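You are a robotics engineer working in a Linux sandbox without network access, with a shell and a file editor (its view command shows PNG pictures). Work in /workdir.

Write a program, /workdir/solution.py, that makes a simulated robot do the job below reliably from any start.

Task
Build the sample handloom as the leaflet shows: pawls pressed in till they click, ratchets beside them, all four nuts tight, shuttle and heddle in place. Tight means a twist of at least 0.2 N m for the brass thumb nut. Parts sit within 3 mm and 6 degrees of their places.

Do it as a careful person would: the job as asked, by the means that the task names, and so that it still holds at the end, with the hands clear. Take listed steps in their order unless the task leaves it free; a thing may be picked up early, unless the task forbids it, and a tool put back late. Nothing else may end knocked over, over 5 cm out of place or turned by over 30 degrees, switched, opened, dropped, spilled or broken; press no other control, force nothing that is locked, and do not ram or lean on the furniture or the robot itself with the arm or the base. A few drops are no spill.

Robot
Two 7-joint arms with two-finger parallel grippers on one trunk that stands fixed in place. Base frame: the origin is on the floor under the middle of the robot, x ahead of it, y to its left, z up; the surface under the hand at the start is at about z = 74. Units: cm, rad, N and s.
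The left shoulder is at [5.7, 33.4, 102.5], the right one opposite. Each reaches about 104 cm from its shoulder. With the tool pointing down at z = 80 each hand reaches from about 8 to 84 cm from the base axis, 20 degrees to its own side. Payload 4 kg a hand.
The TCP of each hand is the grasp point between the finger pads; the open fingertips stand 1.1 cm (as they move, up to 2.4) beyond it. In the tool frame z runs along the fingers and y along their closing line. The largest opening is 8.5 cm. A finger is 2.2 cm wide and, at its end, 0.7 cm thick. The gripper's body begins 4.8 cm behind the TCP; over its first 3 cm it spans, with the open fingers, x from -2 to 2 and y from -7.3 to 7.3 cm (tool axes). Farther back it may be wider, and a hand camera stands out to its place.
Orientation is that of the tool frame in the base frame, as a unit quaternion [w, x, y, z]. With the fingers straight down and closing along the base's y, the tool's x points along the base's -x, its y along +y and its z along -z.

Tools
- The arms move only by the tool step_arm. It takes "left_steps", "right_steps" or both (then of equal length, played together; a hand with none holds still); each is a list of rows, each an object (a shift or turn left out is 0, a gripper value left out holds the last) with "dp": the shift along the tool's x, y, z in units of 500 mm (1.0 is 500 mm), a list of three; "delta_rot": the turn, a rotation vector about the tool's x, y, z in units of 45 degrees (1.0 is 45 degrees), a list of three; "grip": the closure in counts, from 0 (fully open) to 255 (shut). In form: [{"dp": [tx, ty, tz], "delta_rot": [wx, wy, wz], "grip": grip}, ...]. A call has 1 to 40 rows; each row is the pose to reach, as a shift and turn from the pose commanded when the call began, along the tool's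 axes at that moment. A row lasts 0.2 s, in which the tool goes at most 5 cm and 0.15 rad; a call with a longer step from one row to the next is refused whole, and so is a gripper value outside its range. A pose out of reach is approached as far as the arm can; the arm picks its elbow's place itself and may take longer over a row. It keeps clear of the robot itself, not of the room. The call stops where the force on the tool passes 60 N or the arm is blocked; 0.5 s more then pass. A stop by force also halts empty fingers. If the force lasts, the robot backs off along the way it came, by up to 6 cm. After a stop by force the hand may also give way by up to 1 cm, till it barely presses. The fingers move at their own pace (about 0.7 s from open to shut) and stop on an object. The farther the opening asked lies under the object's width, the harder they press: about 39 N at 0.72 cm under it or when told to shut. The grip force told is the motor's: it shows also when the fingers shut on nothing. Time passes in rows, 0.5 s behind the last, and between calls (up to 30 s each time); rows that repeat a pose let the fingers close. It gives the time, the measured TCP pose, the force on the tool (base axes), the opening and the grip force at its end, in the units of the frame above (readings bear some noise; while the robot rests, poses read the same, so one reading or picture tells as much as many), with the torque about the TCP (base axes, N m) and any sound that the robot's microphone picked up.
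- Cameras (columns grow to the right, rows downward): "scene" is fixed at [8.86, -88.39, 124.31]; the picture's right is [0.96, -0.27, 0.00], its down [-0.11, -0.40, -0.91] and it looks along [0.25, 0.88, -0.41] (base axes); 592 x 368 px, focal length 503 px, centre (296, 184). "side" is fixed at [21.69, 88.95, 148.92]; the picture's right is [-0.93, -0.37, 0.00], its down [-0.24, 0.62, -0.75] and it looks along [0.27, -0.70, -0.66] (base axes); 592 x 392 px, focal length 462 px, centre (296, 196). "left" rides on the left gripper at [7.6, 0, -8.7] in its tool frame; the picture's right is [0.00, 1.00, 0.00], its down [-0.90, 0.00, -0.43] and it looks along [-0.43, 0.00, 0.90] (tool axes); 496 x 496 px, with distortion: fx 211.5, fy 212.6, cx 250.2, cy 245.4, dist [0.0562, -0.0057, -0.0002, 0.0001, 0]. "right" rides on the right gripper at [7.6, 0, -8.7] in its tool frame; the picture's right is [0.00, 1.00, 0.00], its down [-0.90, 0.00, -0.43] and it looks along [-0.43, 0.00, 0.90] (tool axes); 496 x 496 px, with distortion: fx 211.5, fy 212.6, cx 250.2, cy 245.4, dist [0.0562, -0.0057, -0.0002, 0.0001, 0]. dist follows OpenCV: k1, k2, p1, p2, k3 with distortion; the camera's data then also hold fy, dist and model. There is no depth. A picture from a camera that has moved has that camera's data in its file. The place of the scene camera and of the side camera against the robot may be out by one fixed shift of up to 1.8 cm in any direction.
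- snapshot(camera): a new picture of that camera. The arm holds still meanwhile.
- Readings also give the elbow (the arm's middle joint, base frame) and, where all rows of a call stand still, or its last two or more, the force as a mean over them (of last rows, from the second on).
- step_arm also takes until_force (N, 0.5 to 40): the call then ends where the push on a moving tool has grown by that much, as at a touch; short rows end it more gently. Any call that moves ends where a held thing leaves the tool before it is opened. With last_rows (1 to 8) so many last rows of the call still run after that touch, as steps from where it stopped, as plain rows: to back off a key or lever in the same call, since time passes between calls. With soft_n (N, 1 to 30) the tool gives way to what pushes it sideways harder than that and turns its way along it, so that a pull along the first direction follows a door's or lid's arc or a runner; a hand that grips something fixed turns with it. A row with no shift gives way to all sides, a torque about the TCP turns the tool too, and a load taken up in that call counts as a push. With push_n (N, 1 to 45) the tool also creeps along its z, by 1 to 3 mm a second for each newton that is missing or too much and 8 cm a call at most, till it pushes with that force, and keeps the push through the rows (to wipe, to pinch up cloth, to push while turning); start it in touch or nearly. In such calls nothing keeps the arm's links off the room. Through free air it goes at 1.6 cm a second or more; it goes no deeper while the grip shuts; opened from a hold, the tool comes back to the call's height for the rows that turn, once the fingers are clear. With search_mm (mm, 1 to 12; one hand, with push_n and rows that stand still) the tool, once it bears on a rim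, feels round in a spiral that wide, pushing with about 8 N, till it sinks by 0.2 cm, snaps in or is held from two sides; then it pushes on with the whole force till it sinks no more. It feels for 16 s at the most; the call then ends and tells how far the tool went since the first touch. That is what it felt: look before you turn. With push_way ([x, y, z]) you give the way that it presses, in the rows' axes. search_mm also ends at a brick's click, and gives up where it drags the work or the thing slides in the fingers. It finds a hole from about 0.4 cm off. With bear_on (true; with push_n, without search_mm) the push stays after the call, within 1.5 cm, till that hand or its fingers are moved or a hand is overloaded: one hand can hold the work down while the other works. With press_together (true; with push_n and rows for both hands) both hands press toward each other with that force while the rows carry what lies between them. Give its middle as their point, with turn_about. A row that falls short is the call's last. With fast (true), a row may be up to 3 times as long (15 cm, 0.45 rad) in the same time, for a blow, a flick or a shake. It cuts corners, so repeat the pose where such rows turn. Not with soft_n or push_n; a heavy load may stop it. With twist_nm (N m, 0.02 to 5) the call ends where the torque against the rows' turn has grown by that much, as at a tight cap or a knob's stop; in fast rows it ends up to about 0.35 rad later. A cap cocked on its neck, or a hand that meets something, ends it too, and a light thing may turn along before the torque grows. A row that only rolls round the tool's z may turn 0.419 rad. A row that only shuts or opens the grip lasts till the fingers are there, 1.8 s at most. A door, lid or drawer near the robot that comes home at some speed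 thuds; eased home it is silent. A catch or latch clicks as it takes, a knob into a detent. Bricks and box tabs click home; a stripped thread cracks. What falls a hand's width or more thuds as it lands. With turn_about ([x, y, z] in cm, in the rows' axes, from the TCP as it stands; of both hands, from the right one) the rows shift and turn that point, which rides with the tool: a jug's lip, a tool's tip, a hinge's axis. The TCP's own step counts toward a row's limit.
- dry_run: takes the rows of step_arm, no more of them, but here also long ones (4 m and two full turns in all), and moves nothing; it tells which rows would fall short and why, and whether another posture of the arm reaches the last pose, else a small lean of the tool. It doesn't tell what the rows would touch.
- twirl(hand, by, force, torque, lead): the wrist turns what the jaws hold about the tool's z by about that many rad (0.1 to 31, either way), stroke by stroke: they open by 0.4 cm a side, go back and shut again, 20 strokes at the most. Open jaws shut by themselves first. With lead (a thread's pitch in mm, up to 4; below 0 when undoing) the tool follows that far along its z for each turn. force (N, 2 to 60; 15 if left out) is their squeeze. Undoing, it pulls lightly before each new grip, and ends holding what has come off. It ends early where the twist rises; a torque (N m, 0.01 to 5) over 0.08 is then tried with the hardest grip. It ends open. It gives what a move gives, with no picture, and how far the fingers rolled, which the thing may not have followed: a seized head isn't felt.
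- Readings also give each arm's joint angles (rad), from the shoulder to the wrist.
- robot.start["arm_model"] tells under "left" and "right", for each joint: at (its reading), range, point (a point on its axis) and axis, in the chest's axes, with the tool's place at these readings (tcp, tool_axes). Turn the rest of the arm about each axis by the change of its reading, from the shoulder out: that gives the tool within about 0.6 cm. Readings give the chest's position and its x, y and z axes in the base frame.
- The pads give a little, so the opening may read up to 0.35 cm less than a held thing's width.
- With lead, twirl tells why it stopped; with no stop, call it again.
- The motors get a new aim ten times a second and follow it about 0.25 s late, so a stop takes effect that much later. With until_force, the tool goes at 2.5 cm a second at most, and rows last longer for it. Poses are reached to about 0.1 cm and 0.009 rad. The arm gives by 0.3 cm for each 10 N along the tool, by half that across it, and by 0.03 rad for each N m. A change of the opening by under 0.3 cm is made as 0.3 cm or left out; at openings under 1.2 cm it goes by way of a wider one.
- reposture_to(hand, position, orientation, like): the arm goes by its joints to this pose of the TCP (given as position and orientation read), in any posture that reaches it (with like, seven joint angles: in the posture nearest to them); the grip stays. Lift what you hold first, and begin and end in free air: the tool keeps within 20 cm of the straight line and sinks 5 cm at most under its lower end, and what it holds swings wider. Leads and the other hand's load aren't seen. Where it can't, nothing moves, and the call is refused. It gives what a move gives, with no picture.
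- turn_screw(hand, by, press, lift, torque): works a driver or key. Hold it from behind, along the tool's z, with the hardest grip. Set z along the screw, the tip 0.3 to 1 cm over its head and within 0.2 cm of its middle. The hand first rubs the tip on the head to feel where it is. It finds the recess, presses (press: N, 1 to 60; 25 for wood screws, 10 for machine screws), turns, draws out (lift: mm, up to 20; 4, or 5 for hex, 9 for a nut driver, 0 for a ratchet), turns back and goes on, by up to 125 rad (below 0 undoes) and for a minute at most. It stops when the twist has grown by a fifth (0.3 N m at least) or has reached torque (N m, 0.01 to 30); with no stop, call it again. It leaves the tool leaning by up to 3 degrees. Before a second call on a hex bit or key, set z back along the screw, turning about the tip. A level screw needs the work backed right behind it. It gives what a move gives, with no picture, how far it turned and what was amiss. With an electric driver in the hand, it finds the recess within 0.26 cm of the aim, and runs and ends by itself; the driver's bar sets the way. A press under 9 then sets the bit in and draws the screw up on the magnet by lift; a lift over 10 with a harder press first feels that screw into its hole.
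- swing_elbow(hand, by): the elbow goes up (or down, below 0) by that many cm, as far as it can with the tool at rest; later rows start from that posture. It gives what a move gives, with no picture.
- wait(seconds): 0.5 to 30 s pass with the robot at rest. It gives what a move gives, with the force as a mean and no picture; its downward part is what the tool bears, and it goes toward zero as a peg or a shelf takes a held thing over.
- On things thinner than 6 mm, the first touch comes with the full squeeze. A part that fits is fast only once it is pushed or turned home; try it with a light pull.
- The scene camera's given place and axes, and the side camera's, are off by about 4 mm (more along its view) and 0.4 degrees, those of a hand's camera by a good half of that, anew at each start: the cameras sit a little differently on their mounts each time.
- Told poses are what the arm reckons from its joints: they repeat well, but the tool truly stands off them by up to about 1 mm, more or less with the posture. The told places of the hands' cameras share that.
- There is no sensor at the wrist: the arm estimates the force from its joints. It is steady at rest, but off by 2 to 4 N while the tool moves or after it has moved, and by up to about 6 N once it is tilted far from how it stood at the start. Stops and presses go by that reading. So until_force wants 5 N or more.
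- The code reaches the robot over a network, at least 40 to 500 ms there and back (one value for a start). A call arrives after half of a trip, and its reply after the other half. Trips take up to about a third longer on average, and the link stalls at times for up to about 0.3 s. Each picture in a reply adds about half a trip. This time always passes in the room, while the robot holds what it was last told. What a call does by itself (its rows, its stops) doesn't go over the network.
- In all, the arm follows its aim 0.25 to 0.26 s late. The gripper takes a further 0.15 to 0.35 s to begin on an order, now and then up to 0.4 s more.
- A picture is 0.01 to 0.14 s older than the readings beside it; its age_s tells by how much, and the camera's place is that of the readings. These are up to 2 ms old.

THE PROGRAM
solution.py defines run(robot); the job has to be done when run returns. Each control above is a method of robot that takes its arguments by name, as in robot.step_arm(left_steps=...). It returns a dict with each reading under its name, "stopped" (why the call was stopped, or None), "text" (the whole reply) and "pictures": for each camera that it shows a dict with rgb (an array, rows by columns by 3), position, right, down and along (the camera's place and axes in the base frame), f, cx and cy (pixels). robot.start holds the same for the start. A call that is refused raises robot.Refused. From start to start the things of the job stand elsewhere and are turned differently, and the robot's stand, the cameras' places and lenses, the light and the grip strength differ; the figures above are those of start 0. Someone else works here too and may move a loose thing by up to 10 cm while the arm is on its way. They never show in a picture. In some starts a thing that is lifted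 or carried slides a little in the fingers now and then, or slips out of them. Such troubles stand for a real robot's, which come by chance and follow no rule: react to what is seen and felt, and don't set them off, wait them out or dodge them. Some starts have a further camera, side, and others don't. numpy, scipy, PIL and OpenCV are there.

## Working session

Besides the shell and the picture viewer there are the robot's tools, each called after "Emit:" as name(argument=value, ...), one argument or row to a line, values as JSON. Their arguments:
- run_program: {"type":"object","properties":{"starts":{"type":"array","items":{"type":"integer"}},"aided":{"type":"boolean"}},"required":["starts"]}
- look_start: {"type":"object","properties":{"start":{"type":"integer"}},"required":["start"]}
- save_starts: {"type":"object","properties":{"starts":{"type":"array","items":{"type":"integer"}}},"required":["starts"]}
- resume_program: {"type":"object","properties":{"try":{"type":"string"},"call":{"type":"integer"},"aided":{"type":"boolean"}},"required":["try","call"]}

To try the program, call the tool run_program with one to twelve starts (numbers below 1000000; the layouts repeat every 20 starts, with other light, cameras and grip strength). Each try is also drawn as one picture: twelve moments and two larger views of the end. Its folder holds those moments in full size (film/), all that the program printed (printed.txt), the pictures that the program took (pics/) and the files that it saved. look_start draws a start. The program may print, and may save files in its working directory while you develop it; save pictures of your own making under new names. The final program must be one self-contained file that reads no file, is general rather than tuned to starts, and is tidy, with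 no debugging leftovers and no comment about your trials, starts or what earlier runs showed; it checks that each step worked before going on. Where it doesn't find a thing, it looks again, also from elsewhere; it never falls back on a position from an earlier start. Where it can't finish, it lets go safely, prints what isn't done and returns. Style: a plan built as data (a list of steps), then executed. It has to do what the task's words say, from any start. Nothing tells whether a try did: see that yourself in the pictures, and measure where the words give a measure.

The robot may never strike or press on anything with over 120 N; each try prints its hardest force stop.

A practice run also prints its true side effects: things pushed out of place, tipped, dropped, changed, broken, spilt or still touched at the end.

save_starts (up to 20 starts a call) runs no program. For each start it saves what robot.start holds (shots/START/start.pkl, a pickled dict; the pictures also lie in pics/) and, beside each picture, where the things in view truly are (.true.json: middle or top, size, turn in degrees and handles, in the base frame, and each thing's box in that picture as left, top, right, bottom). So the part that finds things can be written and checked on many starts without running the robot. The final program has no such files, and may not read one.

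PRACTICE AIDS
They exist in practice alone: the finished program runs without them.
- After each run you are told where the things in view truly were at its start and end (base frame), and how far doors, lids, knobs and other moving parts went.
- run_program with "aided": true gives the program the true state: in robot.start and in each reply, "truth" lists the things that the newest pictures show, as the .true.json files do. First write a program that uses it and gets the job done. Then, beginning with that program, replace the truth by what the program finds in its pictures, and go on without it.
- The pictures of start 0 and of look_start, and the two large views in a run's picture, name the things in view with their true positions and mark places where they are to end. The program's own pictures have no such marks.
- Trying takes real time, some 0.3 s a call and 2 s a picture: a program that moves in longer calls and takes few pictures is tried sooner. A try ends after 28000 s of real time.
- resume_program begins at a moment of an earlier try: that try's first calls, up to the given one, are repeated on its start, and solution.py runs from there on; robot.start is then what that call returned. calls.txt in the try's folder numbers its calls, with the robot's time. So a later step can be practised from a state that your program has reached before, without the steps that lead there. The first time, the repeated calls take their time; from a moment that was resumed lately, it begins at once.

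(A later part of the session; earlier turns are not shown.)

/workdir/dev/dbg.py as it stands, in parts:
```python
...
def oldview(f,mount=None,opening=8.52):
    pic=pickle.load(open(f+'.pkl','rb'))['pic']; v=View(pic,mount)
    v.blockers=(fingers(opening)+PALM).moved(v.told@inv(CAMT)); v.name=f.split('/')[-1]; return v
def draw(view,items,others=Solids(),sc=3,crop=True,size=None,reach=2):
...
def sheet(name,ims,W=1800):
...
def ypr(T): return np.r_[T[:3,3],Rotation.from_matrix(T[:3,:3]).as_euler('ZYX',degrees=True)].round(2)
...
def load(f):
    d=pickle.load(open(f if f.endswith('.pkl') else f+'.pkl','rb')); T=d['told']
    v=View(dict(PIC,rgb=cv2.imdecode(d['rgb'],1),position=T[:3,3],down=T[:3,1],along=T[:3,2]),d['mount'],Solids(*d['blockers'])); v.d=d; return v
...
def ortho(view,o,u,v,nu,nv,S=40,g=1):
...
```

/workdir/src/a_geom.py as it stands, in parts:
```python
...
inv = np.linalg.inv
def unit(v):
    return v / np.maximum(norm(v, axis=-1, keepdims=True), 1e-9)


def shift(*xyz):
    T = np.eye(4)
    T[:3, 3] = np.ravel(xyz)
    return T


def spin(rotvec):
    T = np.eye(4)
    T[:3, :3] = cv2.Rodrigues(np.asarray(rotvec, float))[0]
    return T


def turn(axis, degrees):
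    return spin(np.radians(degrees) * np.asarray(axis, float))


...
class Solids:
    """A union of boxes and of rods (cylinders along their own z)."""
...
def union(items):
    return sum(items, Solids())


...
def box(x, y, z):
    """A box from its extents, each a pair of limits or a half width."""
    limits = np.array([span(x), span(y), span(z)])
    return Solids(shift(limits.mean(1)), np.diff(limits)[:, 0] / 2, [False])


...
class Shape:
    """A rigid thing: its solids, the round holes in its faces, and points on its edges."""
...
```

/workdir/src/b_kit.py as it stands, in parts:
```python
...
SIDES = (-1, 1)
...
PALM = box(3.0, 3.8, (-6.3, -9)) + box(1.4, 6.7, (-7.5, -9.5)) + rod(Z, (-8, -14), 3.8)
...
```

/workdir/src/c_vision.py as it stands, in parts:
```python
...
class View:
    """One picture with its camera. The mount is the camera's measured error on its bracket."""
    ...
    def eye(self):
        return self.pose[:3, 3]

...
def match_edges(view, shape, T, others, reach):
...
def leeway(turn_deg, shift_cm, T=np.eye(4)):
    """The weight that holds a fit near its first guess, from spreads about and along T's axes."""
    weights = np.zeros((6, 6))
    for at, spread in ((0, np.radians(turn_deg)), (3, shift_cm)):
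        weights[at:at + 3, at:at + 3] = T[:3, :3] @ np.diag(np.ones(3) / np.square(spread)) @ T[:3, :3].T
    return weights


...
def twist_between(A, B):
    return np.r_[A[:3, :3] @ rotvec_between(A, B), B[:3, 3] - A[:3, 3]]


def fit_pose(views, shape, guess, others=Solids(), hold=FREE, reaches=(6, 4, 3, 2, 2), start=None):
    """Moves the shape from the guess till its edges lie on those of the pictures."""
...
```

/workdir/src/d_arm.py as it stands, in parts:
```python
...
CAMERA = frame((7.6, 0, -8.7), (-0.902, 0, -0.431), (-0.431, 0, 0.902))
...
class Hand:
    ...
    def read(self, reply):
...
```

View /workdir/v/o1.png

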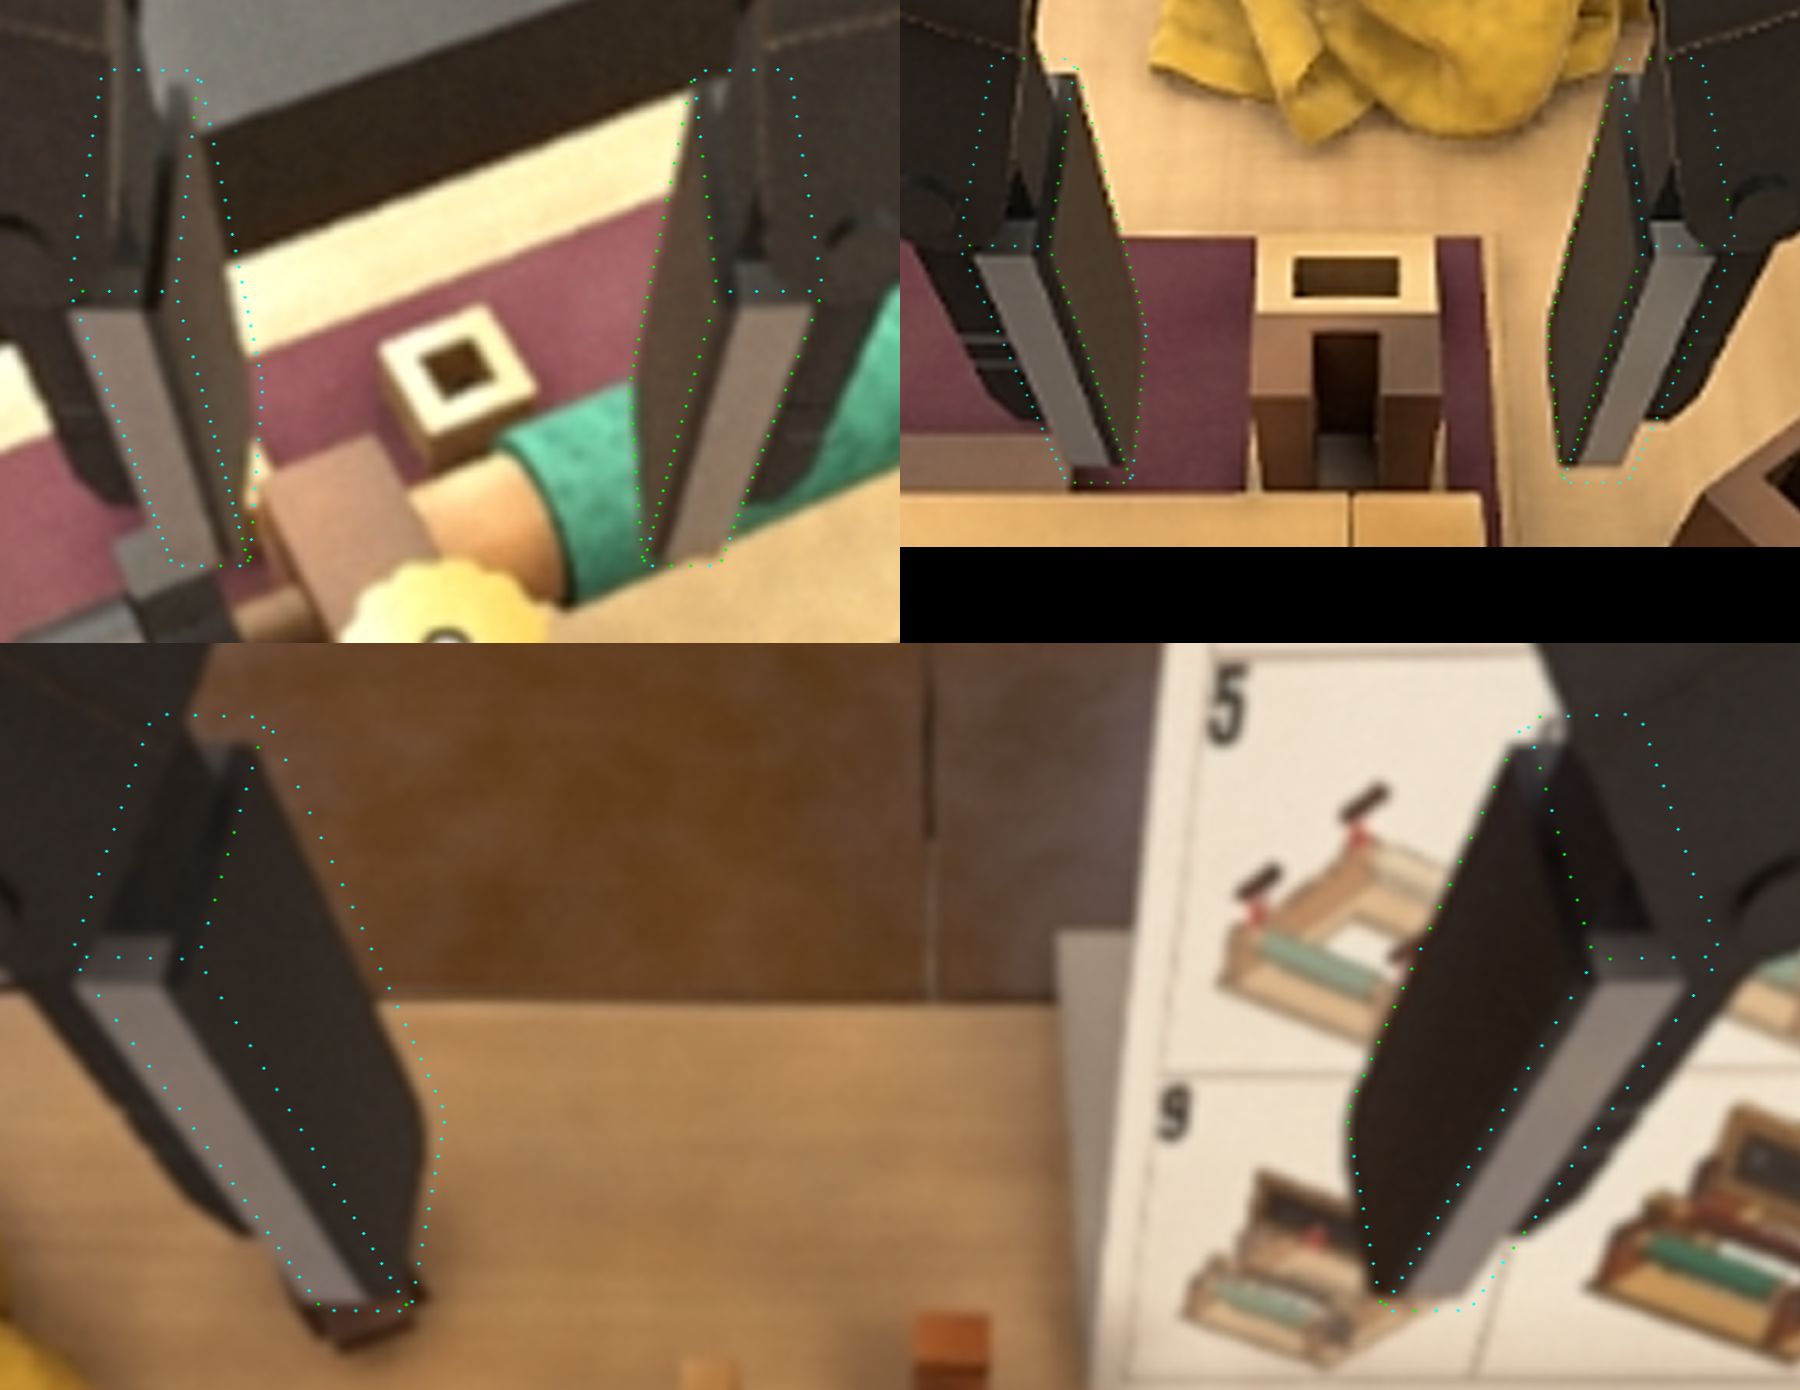

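```bash
cd /workdir && cat > /tmp/o.py <<'E'
exec(open('/workdir/dev/dbg.py').read())
vs=[]
for s in range(20):
    d=pickle.load(open(f'shots/{s}/start.pkl','rb'))
    for h in ('left','right'):
        v=View(d['pictures'][h]);w,x,y,z=d[h+'_orientation'];T=shift(d[h+'_position'])@spin(Rotation.from_quat([x,y,z,w]).as_rotvec());v.told=inv(T)@v.told;vs.append(v)
print(ypr(vs[0].told),ypr(CAMERA),np.std([ypr(v.told) for v in vs],0))
def pads(p):
    x0,x1,y,z0,z1,a,b=p
    S=Shape(union(box((x0,x1),(s*y,s*(y+b)),(z0,z1)) for s in SIDES),step=0.2)
    z=np.linspace(z0+.1,z1-.1,18);P=[np.c_[z*0+x1,z*0+s*(y+a),z] for s in SIDES]
    keep=~((abs(S.points[:,2]-z0)<1e-3)&((abs(S.points[:,1])>y+1e-3)|(abs(S.tangents[:,1])>.5)))&~((abs(S.points[:,0]-x1)<1e-3)&(abs(abs(S.points[:,1])-y)<1e-3))
    S.points=np.vstack([S.points[keep]]+P);S.tangents=np.vstack([S.tangents[keep]]+[np.tile(Z,(36,1))]);return S
p=np.array([-1.1,1.1,4.27,-2.65,1.1,0.14,0.72]);Ts=[np.eye(4)]*40
for it in range(4):
    S=pads(p);F=[fit_pose([v],S,np.eye(4),hold=leeway(0.5,0.3),reaches=(7,6,5,4,3,2,2)) for v in vs];Ts=[f.pose for f in F]
    A=np.array([ypr(T) for T in Ts]);print('mean',A.mean(0),'sd',A.std(0),'sup',np.percentile([f.support for f in F],[0,10,50]))
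    m=A.mean(0);p[[0,1]]+=m[0];p[[3,4]]+=m[2];Ts=[T@shift(-m[0],0,-m[2]) for T in Ts]
    def sc(p):
        S=pads(p);t=0
        for v,T in zip(vs[::2],Ts[::2]):
            e=match_edges(v,S,T,Solids(),3); t+=(e.strengths*np.exp(-0.5*(e.misses/1.0)**2)).mean()
        return t
    for i in range(len(p)):
        d=np.array([-2,-1,0,1,2])*(0.03 if it<2 else 0.015);s=[sc(p+np.eye(len(p))[i]*k) for k in d];p[i]+=d[np.argmax(s)]
    print(p)
print(A[14:16]);print('joint',[ypr(vs[k].told@inv(Ts[k])@inv(vs[k].told)) if 0 else ypr(inv(vs[k].told)@inv(Ts[k])@vs[k].told) for k in (14,15)])
M=np.array([ypr(inv(v.told)@inv(T)@v.told) for v,T in zip(vs,Ts)]);print('mount sd',M.std(0))
sheet('o1',[draw(vs[k],[(S,Ts[k])],sc=6,size=1200) for k in (0,15)],1200)
E
time python3 /tmp/o.py
```

```text
[  7.49   0.07  -8.78  90.06  -0.03 -25.44] [  7.6    0.    -8.7   90.     0.   -25.54] [0.087 0.094 0.056 0.051 0.055 0.053]
mean [-0.003 -0.016 -0.004  0.01  -0.061 -0.033] sd [0.142 0.12  0.135 0.248 0.073 0.243] sup [0.249 0.417 0.705]
[-1.073  1.067  4.27  -2.654  1.066  0.17   0.69 ]
mean [ 0.011 -0.016 -0.001  0.02  -0.066 -0.014] sd [0.135 0.109 0.144 0.308 0.102 0.245] sup [0.252 0.405 0.838]
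[-1.061  1.079  4.27  -2.655  1.035  0.17   0.69 ]
mean [ 0.007 -0.017  0.004  0.03  -0.065 -0.042] sd [0.14  0.11  0.143 0.285 0.091 0.228] sup [0.309 0.409 0.839]
[-1.055  1.085  4.27  -2.651  1.024  0.17   0.69 ]
mean [ 0.002 -0.017  0.004  0.036 -0.065 -0.045] sd [0.142 0.111 0.143 0.279 0.09  0.228] sup [0.33  0.411 0.837]
[-1.053  1.087  4.27  -2.647  1.058  0.17   0.69 ]
[[-0.06  0.11  0.06  0.03 -0.03  0.07]
 [ 0.1  -0.01 -0.15 -0.36 -0.1   0.19]]
joint [array([-0.12, -0.03, -0.07,  0.  ,  0.07,  0.03]), array([0.03, 0.04, 0.18, 0.41, 0.01, 0.11])]
mount sd [0.104 0.123 0.159 0.321 0.166 0.09 ]
real	0m5.083s
user	0m4.988s
sys	0m0.282s
```

View /workdir/v/o1.png

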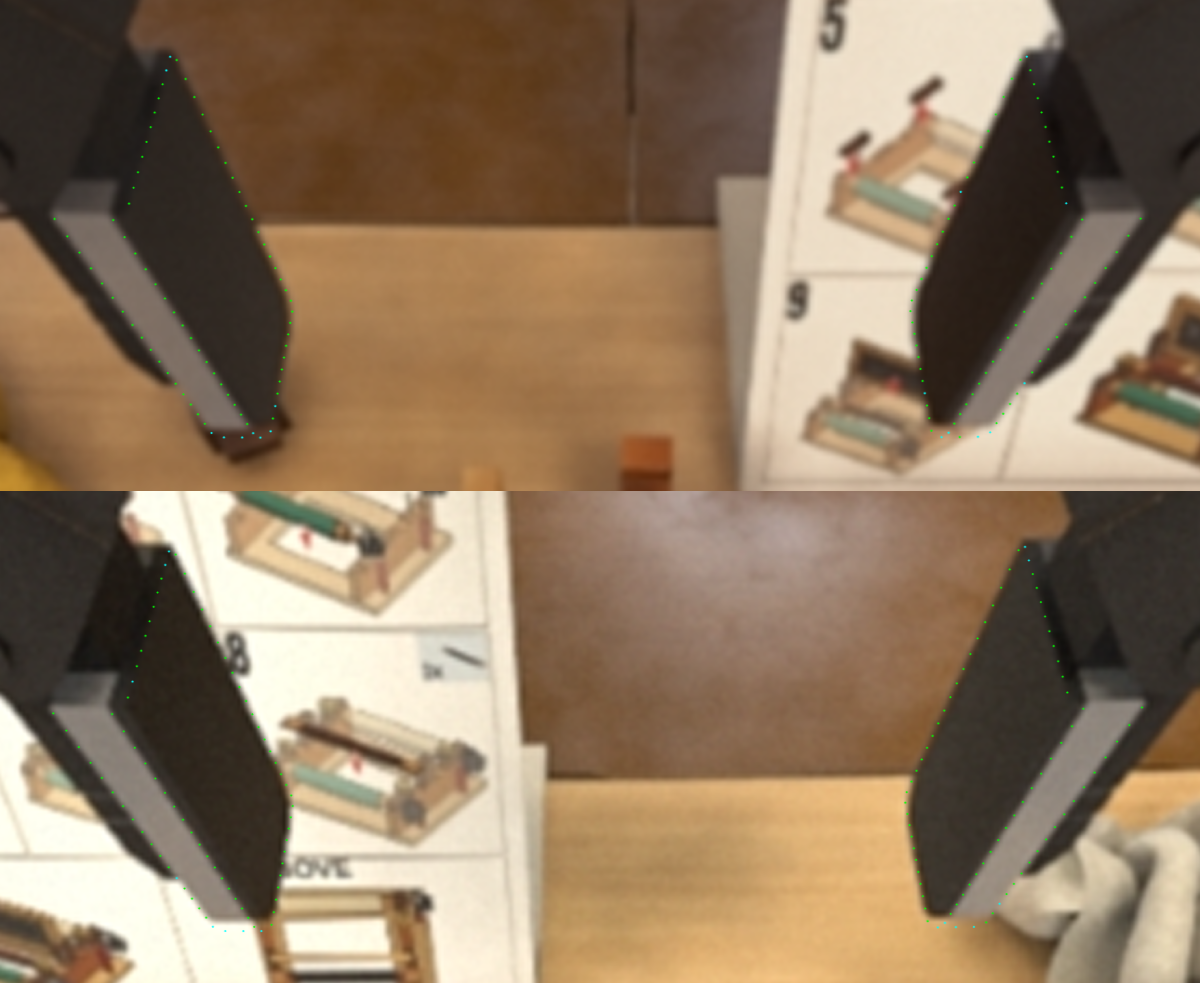

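```bash
cd /workdir && cat > /tmp/o2.py <<'E'
exec(open('/workdir/dev/dbg.py').read())
import glob
for f in sorted(glob.glob('runs/005_start7/[lr]*.pkl'))[::5]:
    d=pickle.load(open(f,'rb'))
    if f.endswith('l00.pkl'): print(d.keys(), [k for k in d['pic']])
for f in sorted(glob.glob('runs/01[01]_start7/[hp][0-9]*.pkl'))+sorted(glob.glob('runs/008_start7/*.pkl')):
    v=load(f); k=len(v.blockers)-1; T=v.blockers.poses[k]@inv(PALM.poses[-1]); print(f[5:],ypr(inv(T)@v.told))
E
python3 /tmp/o2.py
```

```text
dict_keys(['pic', 'truth', 'p', 'R']) ['position', 'right', 'down', 'along', 'f', 'cx', 'cy', 'fy', 'dist', 'model', 'age_s', 'rgb']
010_start7/h298.pkl [  7.5   -0.09  -8.82  90.02  -0.05 -25.53]
010_start7/h331.pkl [  7.44   0.1   -8.74  90.03  -0.01 -25.57]
010_start7/p307.pkl [  7.45  -0.04  -8.82  90.01  -0.06 -25.43]
011_start7/h568.pkl [  7.46   0.1   -8.84  90.05   0.08 -25.39]
011_start7/h594.pkl [  7.65  -0.1   -8.84  89.98   0.05 -25.4 ]
011_start7/h631.pkl [  7.47   0.12  -8.72  90.     0.   -25.52]
011_start7/h664.pkl [  7.44   0.1   -8.78  90.06  -0.06 -25.53]
011_start7/p575.pkl [  7.54   0.07  -8.8   90.04   0.01 -25.52]
011_start7/p605.pkl [  7.62  -0.04  -8.81  90.01  -0.02 -25.5 ]
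011_start7/p640.pkl [  7.52   0.14  -8.68  90.05  -0.04 -25.51]
011_start7/p672.pkl [  7.51   0.09  -8.78  90.04  -0.02 -25.53]
008_start7/cheek-1.pkl [  7.63   0.08  -8.88  89.96  -0.   -25.4 ]
008_start7/cheek1.pkl [  7.67   0.13  -8.84  90.01  -0.1  -25.53]
008_start7/pawl-1.pkl [  7.55   0.11  -8.73  90.04  -0.02 -25.55]
008_start7/pawl1.pkl [  7.43   0.12  -8.67  90.04  -0.18 -25.56]
008_start7/pawlin-1.pkl [  7.55   0.16  -8.73  90.13  -0.07 -25.53]
008_start7/pawlin1.pkl [  7.55   0.17  -8.69  90.01  -0.02 -25.54]
```

```bash
cd /workdir && cat > /tmp/o2.py <<'E'
exec(open('/workdir/dev/dbg.py').read())
import glob
for h in 'lr':
    D=[];A=[];b=[]
    for f in sorted(glob.glob(f'runs/005_start7/{h}*.pkl')):
        d=pickle.load(open(f,'rb'));v=View(d['pic']);T=shift(d['p']);T[:3,:3]=d['R'];D.append((T,v.told))
        A.append(np.c_[T[:3,:3],np.eye(3)]);b.append(v.told[:3,3]-T[:3,3])
    x=np.linalg.lstsq(np.vstack(A),np.concatenate(b),rcond=None)[0];r=(np.concatenate(b)-np.vstack(A)@x).reshape(-1,3);print(h,x,'res sd',r.std(0))
    for (T,C),e in list(zip(D,r))[:12]: print('  ',ypr(T)[:4],e.round(2),np.degrees(twist_between(T@CAMERA,C)[:3]).round(2))
d=pickle.load(open('shots/7/start.pkl','rb'));print([ (k,type(x).__name__) for k,x in d.items()][:6],d['left_position'],d['left_orientation'],d['pictures']['left']['position'],d['pictures']['left']['along'])
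E
python3 /tmp/o2.py
```

```text
l [ 4.257 -4.056  1.38  -5.206 -1.261 12.458] res sd [5.106 8.503 5.307]
   [ 36.53  -1.    92.56 180.  ] [ 1.81  5.46 -2.18] [-0.03  0.04 -0.03]
   [ 42.46  -1.    93.09 180.  ] [ 5.42  5.39 -1.79] [ 0.04 -0.07 -0.08]
   [  37.84   -4.16   92.56 -135.  ] [-0.13  1.87 -2.33] [-0.08  0.1  -0.08]
   [ 41.    -5.47  92.56 -90.  ] [ 0.99 -1.95 -2.28] [ 0.02 -0.24 -0.12]
   [ 37.84   2.16  92.56 135.  ] [ 5.6   6.54 -2.26] [ 0.23 -0.12 -0.17]
   [41.    3.47 92.56 90.  ] [ 9.14  4.66 -2.28] [-0.15  0.06 -0.09]
   [41.   10.05 89.12 90.  ] [ 9.21  8.62 -4.66] [ 0.01  0.2  -0.17]
   [ 29.95  -1.    89.12 180.  ] [-2.21  5.47 -4.66] [-0.18  0.09 -0.02]
   [ 35.69  10.    88.05 180.  ] [ 1.79  5.46 -2.29] [-0.1  -0.11  0.18]
   [ 35.69 -12.    88.05 180.  ] [ 1.78  5.41 -2.35] [-0.06 -0.11  0.21]
   [ 45.69  10.    88.05 180.  ] [ 1.85  5.4  -2.26] [-0.06 -0.13  0.21]
   [ 45.69 -12.    88.05 180.  ] [ 1.86  5.5  -2.25] [-0.07 -0.11  0.22]
r [ 5.376  0.751 -6.543 -1.482  0.167  3.547] res sd [1.904 3.074 3.764]
   [ 36.53  -1.    92.56 180.  ] [-0.72 -0.94 -1.34] [-0.1   0.07 -0.07]
   [ 42.46  -1.    93.09 180.  ] [ 0.2  -0.95 -0.81] [-0.05 -0.03 -0.01]
   [  37.84   -4.16   92.56 -135.  ] [ 0.55 -2.31 -1.33] [-0.18  0.1   0.08]
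   [ 41.    -5.47  92.56 -90.  ] [ 2.32 -2.44 -1.39] [-0.03  0.14 -0.03]
   [ 37.84   2.16  92.56 135.  ] [-0.56  0.79 -1.35] [0.04 0.14 0.03]
   [41.    3.47 92.56 90.  ] [ 0.82  1.98 -1.39] [-0.06  0.15  0.06]
   [ 41.   -12.05  89.12 -90.  ] [ 2.34 -3.13 -2.5 ] [-0.07 -0.13  0.15]
   [ 29.95  -1.    89.12 180.  ] [-1.38 -1.06 -2.57] [ 0.04 -0.05  0.1 ]
   [ 41.   -21.15  90.11 -90.  ] [ 2.33 -1.55 -0.74] [-0.07  0.05 -0.13]
   [ 41.   -30.01  88.23 -90.  ] [2.1  5.64 3.97] [-35.98  -0.12  -0.24]
   [ 33.53 -23.    83.14 180.  ] [ 0.08  4.41 -4.63] [-36.16   0.04  -0.23]
   [ 53.53 -23.    83.14 180.  ] [ 0.16  4.19 -4.44] [-36.15  -0.23  -0.51]
[('stopped', 'NoneType'), ('text', 'str'), ('time_s', 'float'), ('left_position', 'list'), ('left_orientation', 'list'), ('left_wrist_force', 'list')] [42.69, 17.04, 108.75] [0.0, 0.0, 1.0, 0.0] [ 35.05  17.13 117.57] [ 0.43  -0.001 -0.903]
```

```bash
cd /workdir && cat > /tmp/o2.py <<'E'
exec(open('/workdir/dev/dbg.py').read())
import glob
K=[]
for s in range(20):
    d=pickle.load(open(f'shots/{s}/start.pkl','rb'))
    for h in ('left','right'):
        v=View(d['pictures'][h]);w,x,y,z=d[h+'_orientation'];T=shift(d[h+'_position'])@spin(Rotation.from_quat([x,y,z,w]).as_rotvec());K.append(np.r_[(inv(T)@v.told)[:3,3],ypr(inv(T)@v.told)[3:]])
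K=np.array(K);print(K.mean(0),K[::2].mean(0),K[1::2].mean(0));print(K[14:16])
Kn=shift(K.mean(0)[:3])@turn(Z,90)@turn(X,K.mean(0)[5])
for f in sorted(glob.glob('runs/008_start7/*.pkl'))+sorted(glob.glob('runs/009_start7/*.pkl'))+sorted(glob.glob('runs/01[01]_start7/*.pkl')):
    v=load(f); k=len(v.blockers)-1; T=v.blockers.poses[k]@inv(PALM.poses[-1]); e=twist_between(T,v.told@inv(Kn));print(f[5:8],f[16:-4],'R' if v.mount[1,3]>0.1 else 'L',ypr(T)[:4],e[3:].round(2),np.degrees(e[:3]).round(2))
E
python3 /tmp/o2.py | sort -k3,3 -s
```

```text
[[  7.64    0.09   -8.82   90.01   -0.03  -25.49 ]
[  7.574   0.     -8.765  90.001  -0.003 -25.477] [  7.557  -0.022  -8.817  90.009   0.001 -25.473] [  7.59    0.022  -8.713  89.992  -0.007 -25.481]
 [  7.445  -0.047  -8.73   89.95   -0.08  -25.4  ]]
008 cheek-1 L [ 43.98  -9.29  92.01 179.43] [-0.07  0.08  0.1 ] [-0.    0.08  0.04]
008 cheek1 L [ 44.77  13.99  91.52 179.31] [-0.09  0.12  0.08] [-0.1  -0.05 -0.01]
010 h298 L [36.78 -9.24 88.6   0.46] [-0.09  0.1   0.06] [ 0.05  0.05 -0.02]
010 p307 L [36.79 -9.44 89.34  0.46] [-0.12  0.05  0.04] [ 0.06 -0.05 -0.01]
011 h568 L [ 44.01  13.59  88.18 -90.49] [-0.1   0.1   0.06] [-0.09  0.09 -0.05]
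011 h594 L [44.14 -9.46 88.29 89.6 ] [-0.09  0.09  0.06] [ 0.08 -0.05  0.02]
011 h664 L [ 44.31   2.05  96.72 -89.84] [-0.08  0.14  0.02] [ 0.05 -0.06 -0.06]
011 p575 L [ 44.32  13.65  90.83 -90.49] [-0.06  0.04  0.04] [ 0.05  0.01 -0.04]
011 p605 L [44.19 -9.52 91.   89.6 ] [-0.04  0.05  0.05] [-0.03  0.02 -0.01]
011 p672 L [ 44.38   2.16  98.3  -89.92] [-0.08  0.07  0.02] [ 0.05 -0.02 -0.04]
011 post L [ 54.55  30.96  87.96 -90.  ] [-0.11  0.1   0.07] [-0.   -0.01 -0.07]
011 post2 L [  59.97   31.03   88.07 -120.1 ] [-0.1   0.1   0.04] [-0.    0.   -0.03]
008 pawl-1 R [ 37.73 -11.86  84.24  90.  ] [ 0.1  -0.04 -0.03] [-0.08  0.02 -0.03]
008 pawl1 R [ 51.71 -11.82  84.12  90.65] [ 0.09 -0.15 -0.08] [-0.08  0.18 -0.04]
008 pawlin-1 R [ 37.39 -11.72  84.69  90.16] [ 0.13 -0.03 -0.03] [-0.05  0.07 -0.13]
008 pawlin1 R [ 51.55 -11.84  84.57  90.65] [ 0.16 -0.04 -0.07] [-0.06  0.02 -0.01]
009 h217 R [54.59  0.37 85.02 90.  ] [ 0.13 -0.08 -0.06] [0.04 0.01 0.  ]
009 h248 R [34.58  0.35 85.12 90.32] [ 0.16 -0.09 -0.02] [-0.01  0.04  0.01]
009 p231 R [54.59  0.01 87.74 90.33] [ 0.16 -0.05 -0.03] [-0.02 -0.02 -0.01]
009 p268 R [34.78 -0.13 87.57 90.65] [ 0.13 -0.06 -0.1 ] [-0.1   0.07  0.07]
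010 h331 R [ 37.74  -9.23  88.39 120.77] [ 0.16 -0.08 -0.01] [-0.08 -0.04 -0.03]
010 n0 R [ 37.17  -9.4   85.86 -56.21] [ 0.15 -0.04 -0.04] [-0.01  0.06  0.03]
010 n1 R [ 37.14  -9.42  85.79 -52.71] [ 0.13 -0.05 -0.06] [-0.02  0.05 -0.03]
011 h631 R [40.6   2.19 88.38 90.81] [ 0.12 -0.11 -0.04] [-0.04 -0.01 -0.  ]
011 p640 R [40.7   2.53 91.21 90.81] [ 0.13 -0.06 -0.08] [-0.03  0.03 -0.05]
011 tight R [ 37.08  -9.42  90.59 -25.88] [ 0.1  -0.05 -0.05] [-0.1   0.1   0.03]
```

```bash
cd /workdir && sed -i 's/^CAMERA = .*/CAMERA = shift(7.574, 0, -8.765) @ turn(Z, 90) @ turn(X, -25.48)/' src/d_arm.py && cat > /tmp/o.py <<'E'
exec(open('/workdir/dev/dbg.py').read())
vs=[]
for s in range(20):
    d=pickle.load(open(f'shots/{s}/start.pkl','rb'))
    for h in ('left','right'):
        v=View(d['pictures'][h]);v.told=CAMERA;vs.append(v)
class Lines:
    def __init__(s,p):
        x0,x1,y,z0,z1,a,b,zs=p;P=[];T=[]
        for A,B in (((x0,y,z0),(x0,y,z1)),((x0,y,z1),(x1,y,z1)),((x1,y+a,zs),(x1,y+a,z1)),((x1,y+b,zs),(x1,y+b,z1)),((x1,y+a,z1),(x1,y+b,z1)),((x1,y+a,zs),(x1,y+b,zs))):
            for m in SIDES:
                q=np.linspace(A,B,14)[2:-2]*(1,m,1);P.append(q);T.append(np.tile(unit(q[-1]-q[0]),(10,1)))
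        s.points,s.tangents=np.vstack(P),np.vstack(T);s.skin=s.points
    def outline(s,eye): return s.points,s.tangents
p=np.array([-1.1,1.1,4.27,-2.65,0.95,0.17,0.69,-2.65])
for it in range(5):
    S=Lines(p);F=[fit_pose([v],S,np.eye(4),hold=leeway(0.3,0.2),reaches=(7,6,5,4,3,2,2)) for v in vs];Ts=[f.pose for f in F]
    A=np.array([ypr(T) for T in Ts]);print('mean',A.mean(0),'sd',A.std(0),'sup',np.percentile([f.support for f in F],[0,10,50]))
    m=A.mean(0);p[[0,1]]+=m[0];p[[3,4,7]]+=m[2];Ts=[T@shift(-m[0],0,-m[2]) for T in Ts]
    def sc(p):
        S=Lines(p);t=0
        for v,T in zip(vs,Ts):
            e=match_edges(v,S,T,Solids(),3); t+=(e.strengths*np.exp(-0.5*(e.misses/1.0)**2)).mean()
        return t
    for i in (0,1,2,4,5,6,7):
        d=np.array([-2,-1,0,1,2])*(0.03 if it<2 else 0.01);s=[sc(p+np.eye(len(p))[i]*k) for k in d];p[i]+=d[np.argmax(s)]
    print(p)
M=np.array([ypr(inv(v.told)@inv(T)@v.told) for v,T in zip(vs,Ts)]);print('mount sd',M.std(0),'7:',M[14:16])
def mnt(v): 
    T=shift(v[:3]);T[:3,:3]=Rotation.from_euler('ZYX',v[3:],degrees=True).as_matrix();return T
for k,m in ((14,[0,-0.04,-0.17,-0.02,-0.07,-0.01]),(15,[-0.06,0.13,0.27,0.06,0.1,-0.02])): print('tcp by fingers in base-calibrated frame',ypr(CAMERA@mnt(m)@inv(CAMERA)@Ts[k]))
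print(np.round([f.support for f in F],2))
sheet('o1',[draw(vs[k],[(S,Ts[k])],sc=6,size=1000) for k in (15,)],1200)
E
time python3 /tmp/o.py
```

```text
mean [-0.008 -0.003  0.029  0.003  0.031  0.006] sd [0.143 0.1   0.201 0.106 0.063 0.115] sup [0.37  0.521 0.733]
[-1.078  1.092  4.27  -2.621  1.039  0.17   0.69  -2.621]
mean [-0.008 -0.006  0.007  0.011  0.041 -0.009] sd [0.143 0.106 0.186 0.121 0.068 0.132] sup [0.361 0.598 0.783]
[-1.056  1.084  4.27  -2.614  1.076  0.17   0.69  -2.614]
mean [-0.009 -0.006  0.005  0.006 -0.004 -0.01 ] sd [0.141 0.106 0.171 0.124 0.073 0.132] sup [0.295 0.554 0.791]
[-1.075  1.076  4.27  -2.609  1.091  0.17   0.69  -2.609]
mean [ 0.002 -0.006 -0.005  0.005 -0.018 -0.008] sd [0.141 0.106 0.169 0.137 0.08  0.142] sup [0.297 0.555 0.791]
[-1.073  1.077  4.27  -2.614  1.086  0.17   0.69  -2.614]
mean [ 0.    -0.006 -0.007  0.007 -0.017 -0.009] sd [0.142 0.106 0.172 0.13  0.079 0.133] sup [0.304 0.555 0.788]
[-1.073  1.077  4.27  -2.622  1.078  0.17   0.69  -2.622]
mount sd [0.105 0.104 0.201 0.171 0.071 0.079] 7: [[-0.03 -0.06 -0.15 -0.12 -0.03 -0.02]
 [-0.04  0.12  0.3   0.24  0.07  0.04]]
tcp by fingers in base-calibrated frame [-0.    0.01 -0.03  0.1   0.01 -0.01]
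tcp by fingers in base-calibrated frame [-0.01  0.   -0.03 -0.18 -0.06  0.05]
[0.79 0.81 0.3  0.66 0.79 0.82 0.85 0.66 0.8  0.78 0.83 0.64 0.56 0.44 0.83 0.79 0.79 0.82 0.62 0.8  0.8  0.84 0.44 0.78 0.67 0.8  0.86 0.77 0.83 0.47 0.84 0.64 0.81
 0.79 0.8  0.78 0.77 0.72 0.8  0.79]
real	0m6.241s
user	0m6.201s
sys	0m0.227s
```

```bash
cd /workdir
cat > /tmp/o.py <<'E'
exec(open('/workdir/dev/dbg.py').read())
M=pickle.load(open('/workdir/dev/m7.pkl','rb'))
def V(n): return oldview('/workdir/runs/005_start7/'+n,M[n[0]])
C=np.array([44.5,2.3,0])
ims=[ortho(V('l19'),C+(0,34,74.8),X,Y,44,22,S=20,g=2), ortho(V('r38'),C+(-2,-38,74.8),X,Y,44,22,S=20,g=2),
 ortho(load('runs/011_start7/post'),C+(10,36,76.1),X,Y,10,12,S=36),ortho(V('r40'),C+(-17,-10,76.3),X,Y,10,12,S=36),ortho(V('r39'),C+(-17,-10,76.3),X,Y,10,12,S=36),ortho(V('l19'),C+(0,28,76.3),X,Y,18,6,S=36)]
sheet('o1',ims,1800)
E
python3 /tmp/o.py
```

```text
(no output)
```

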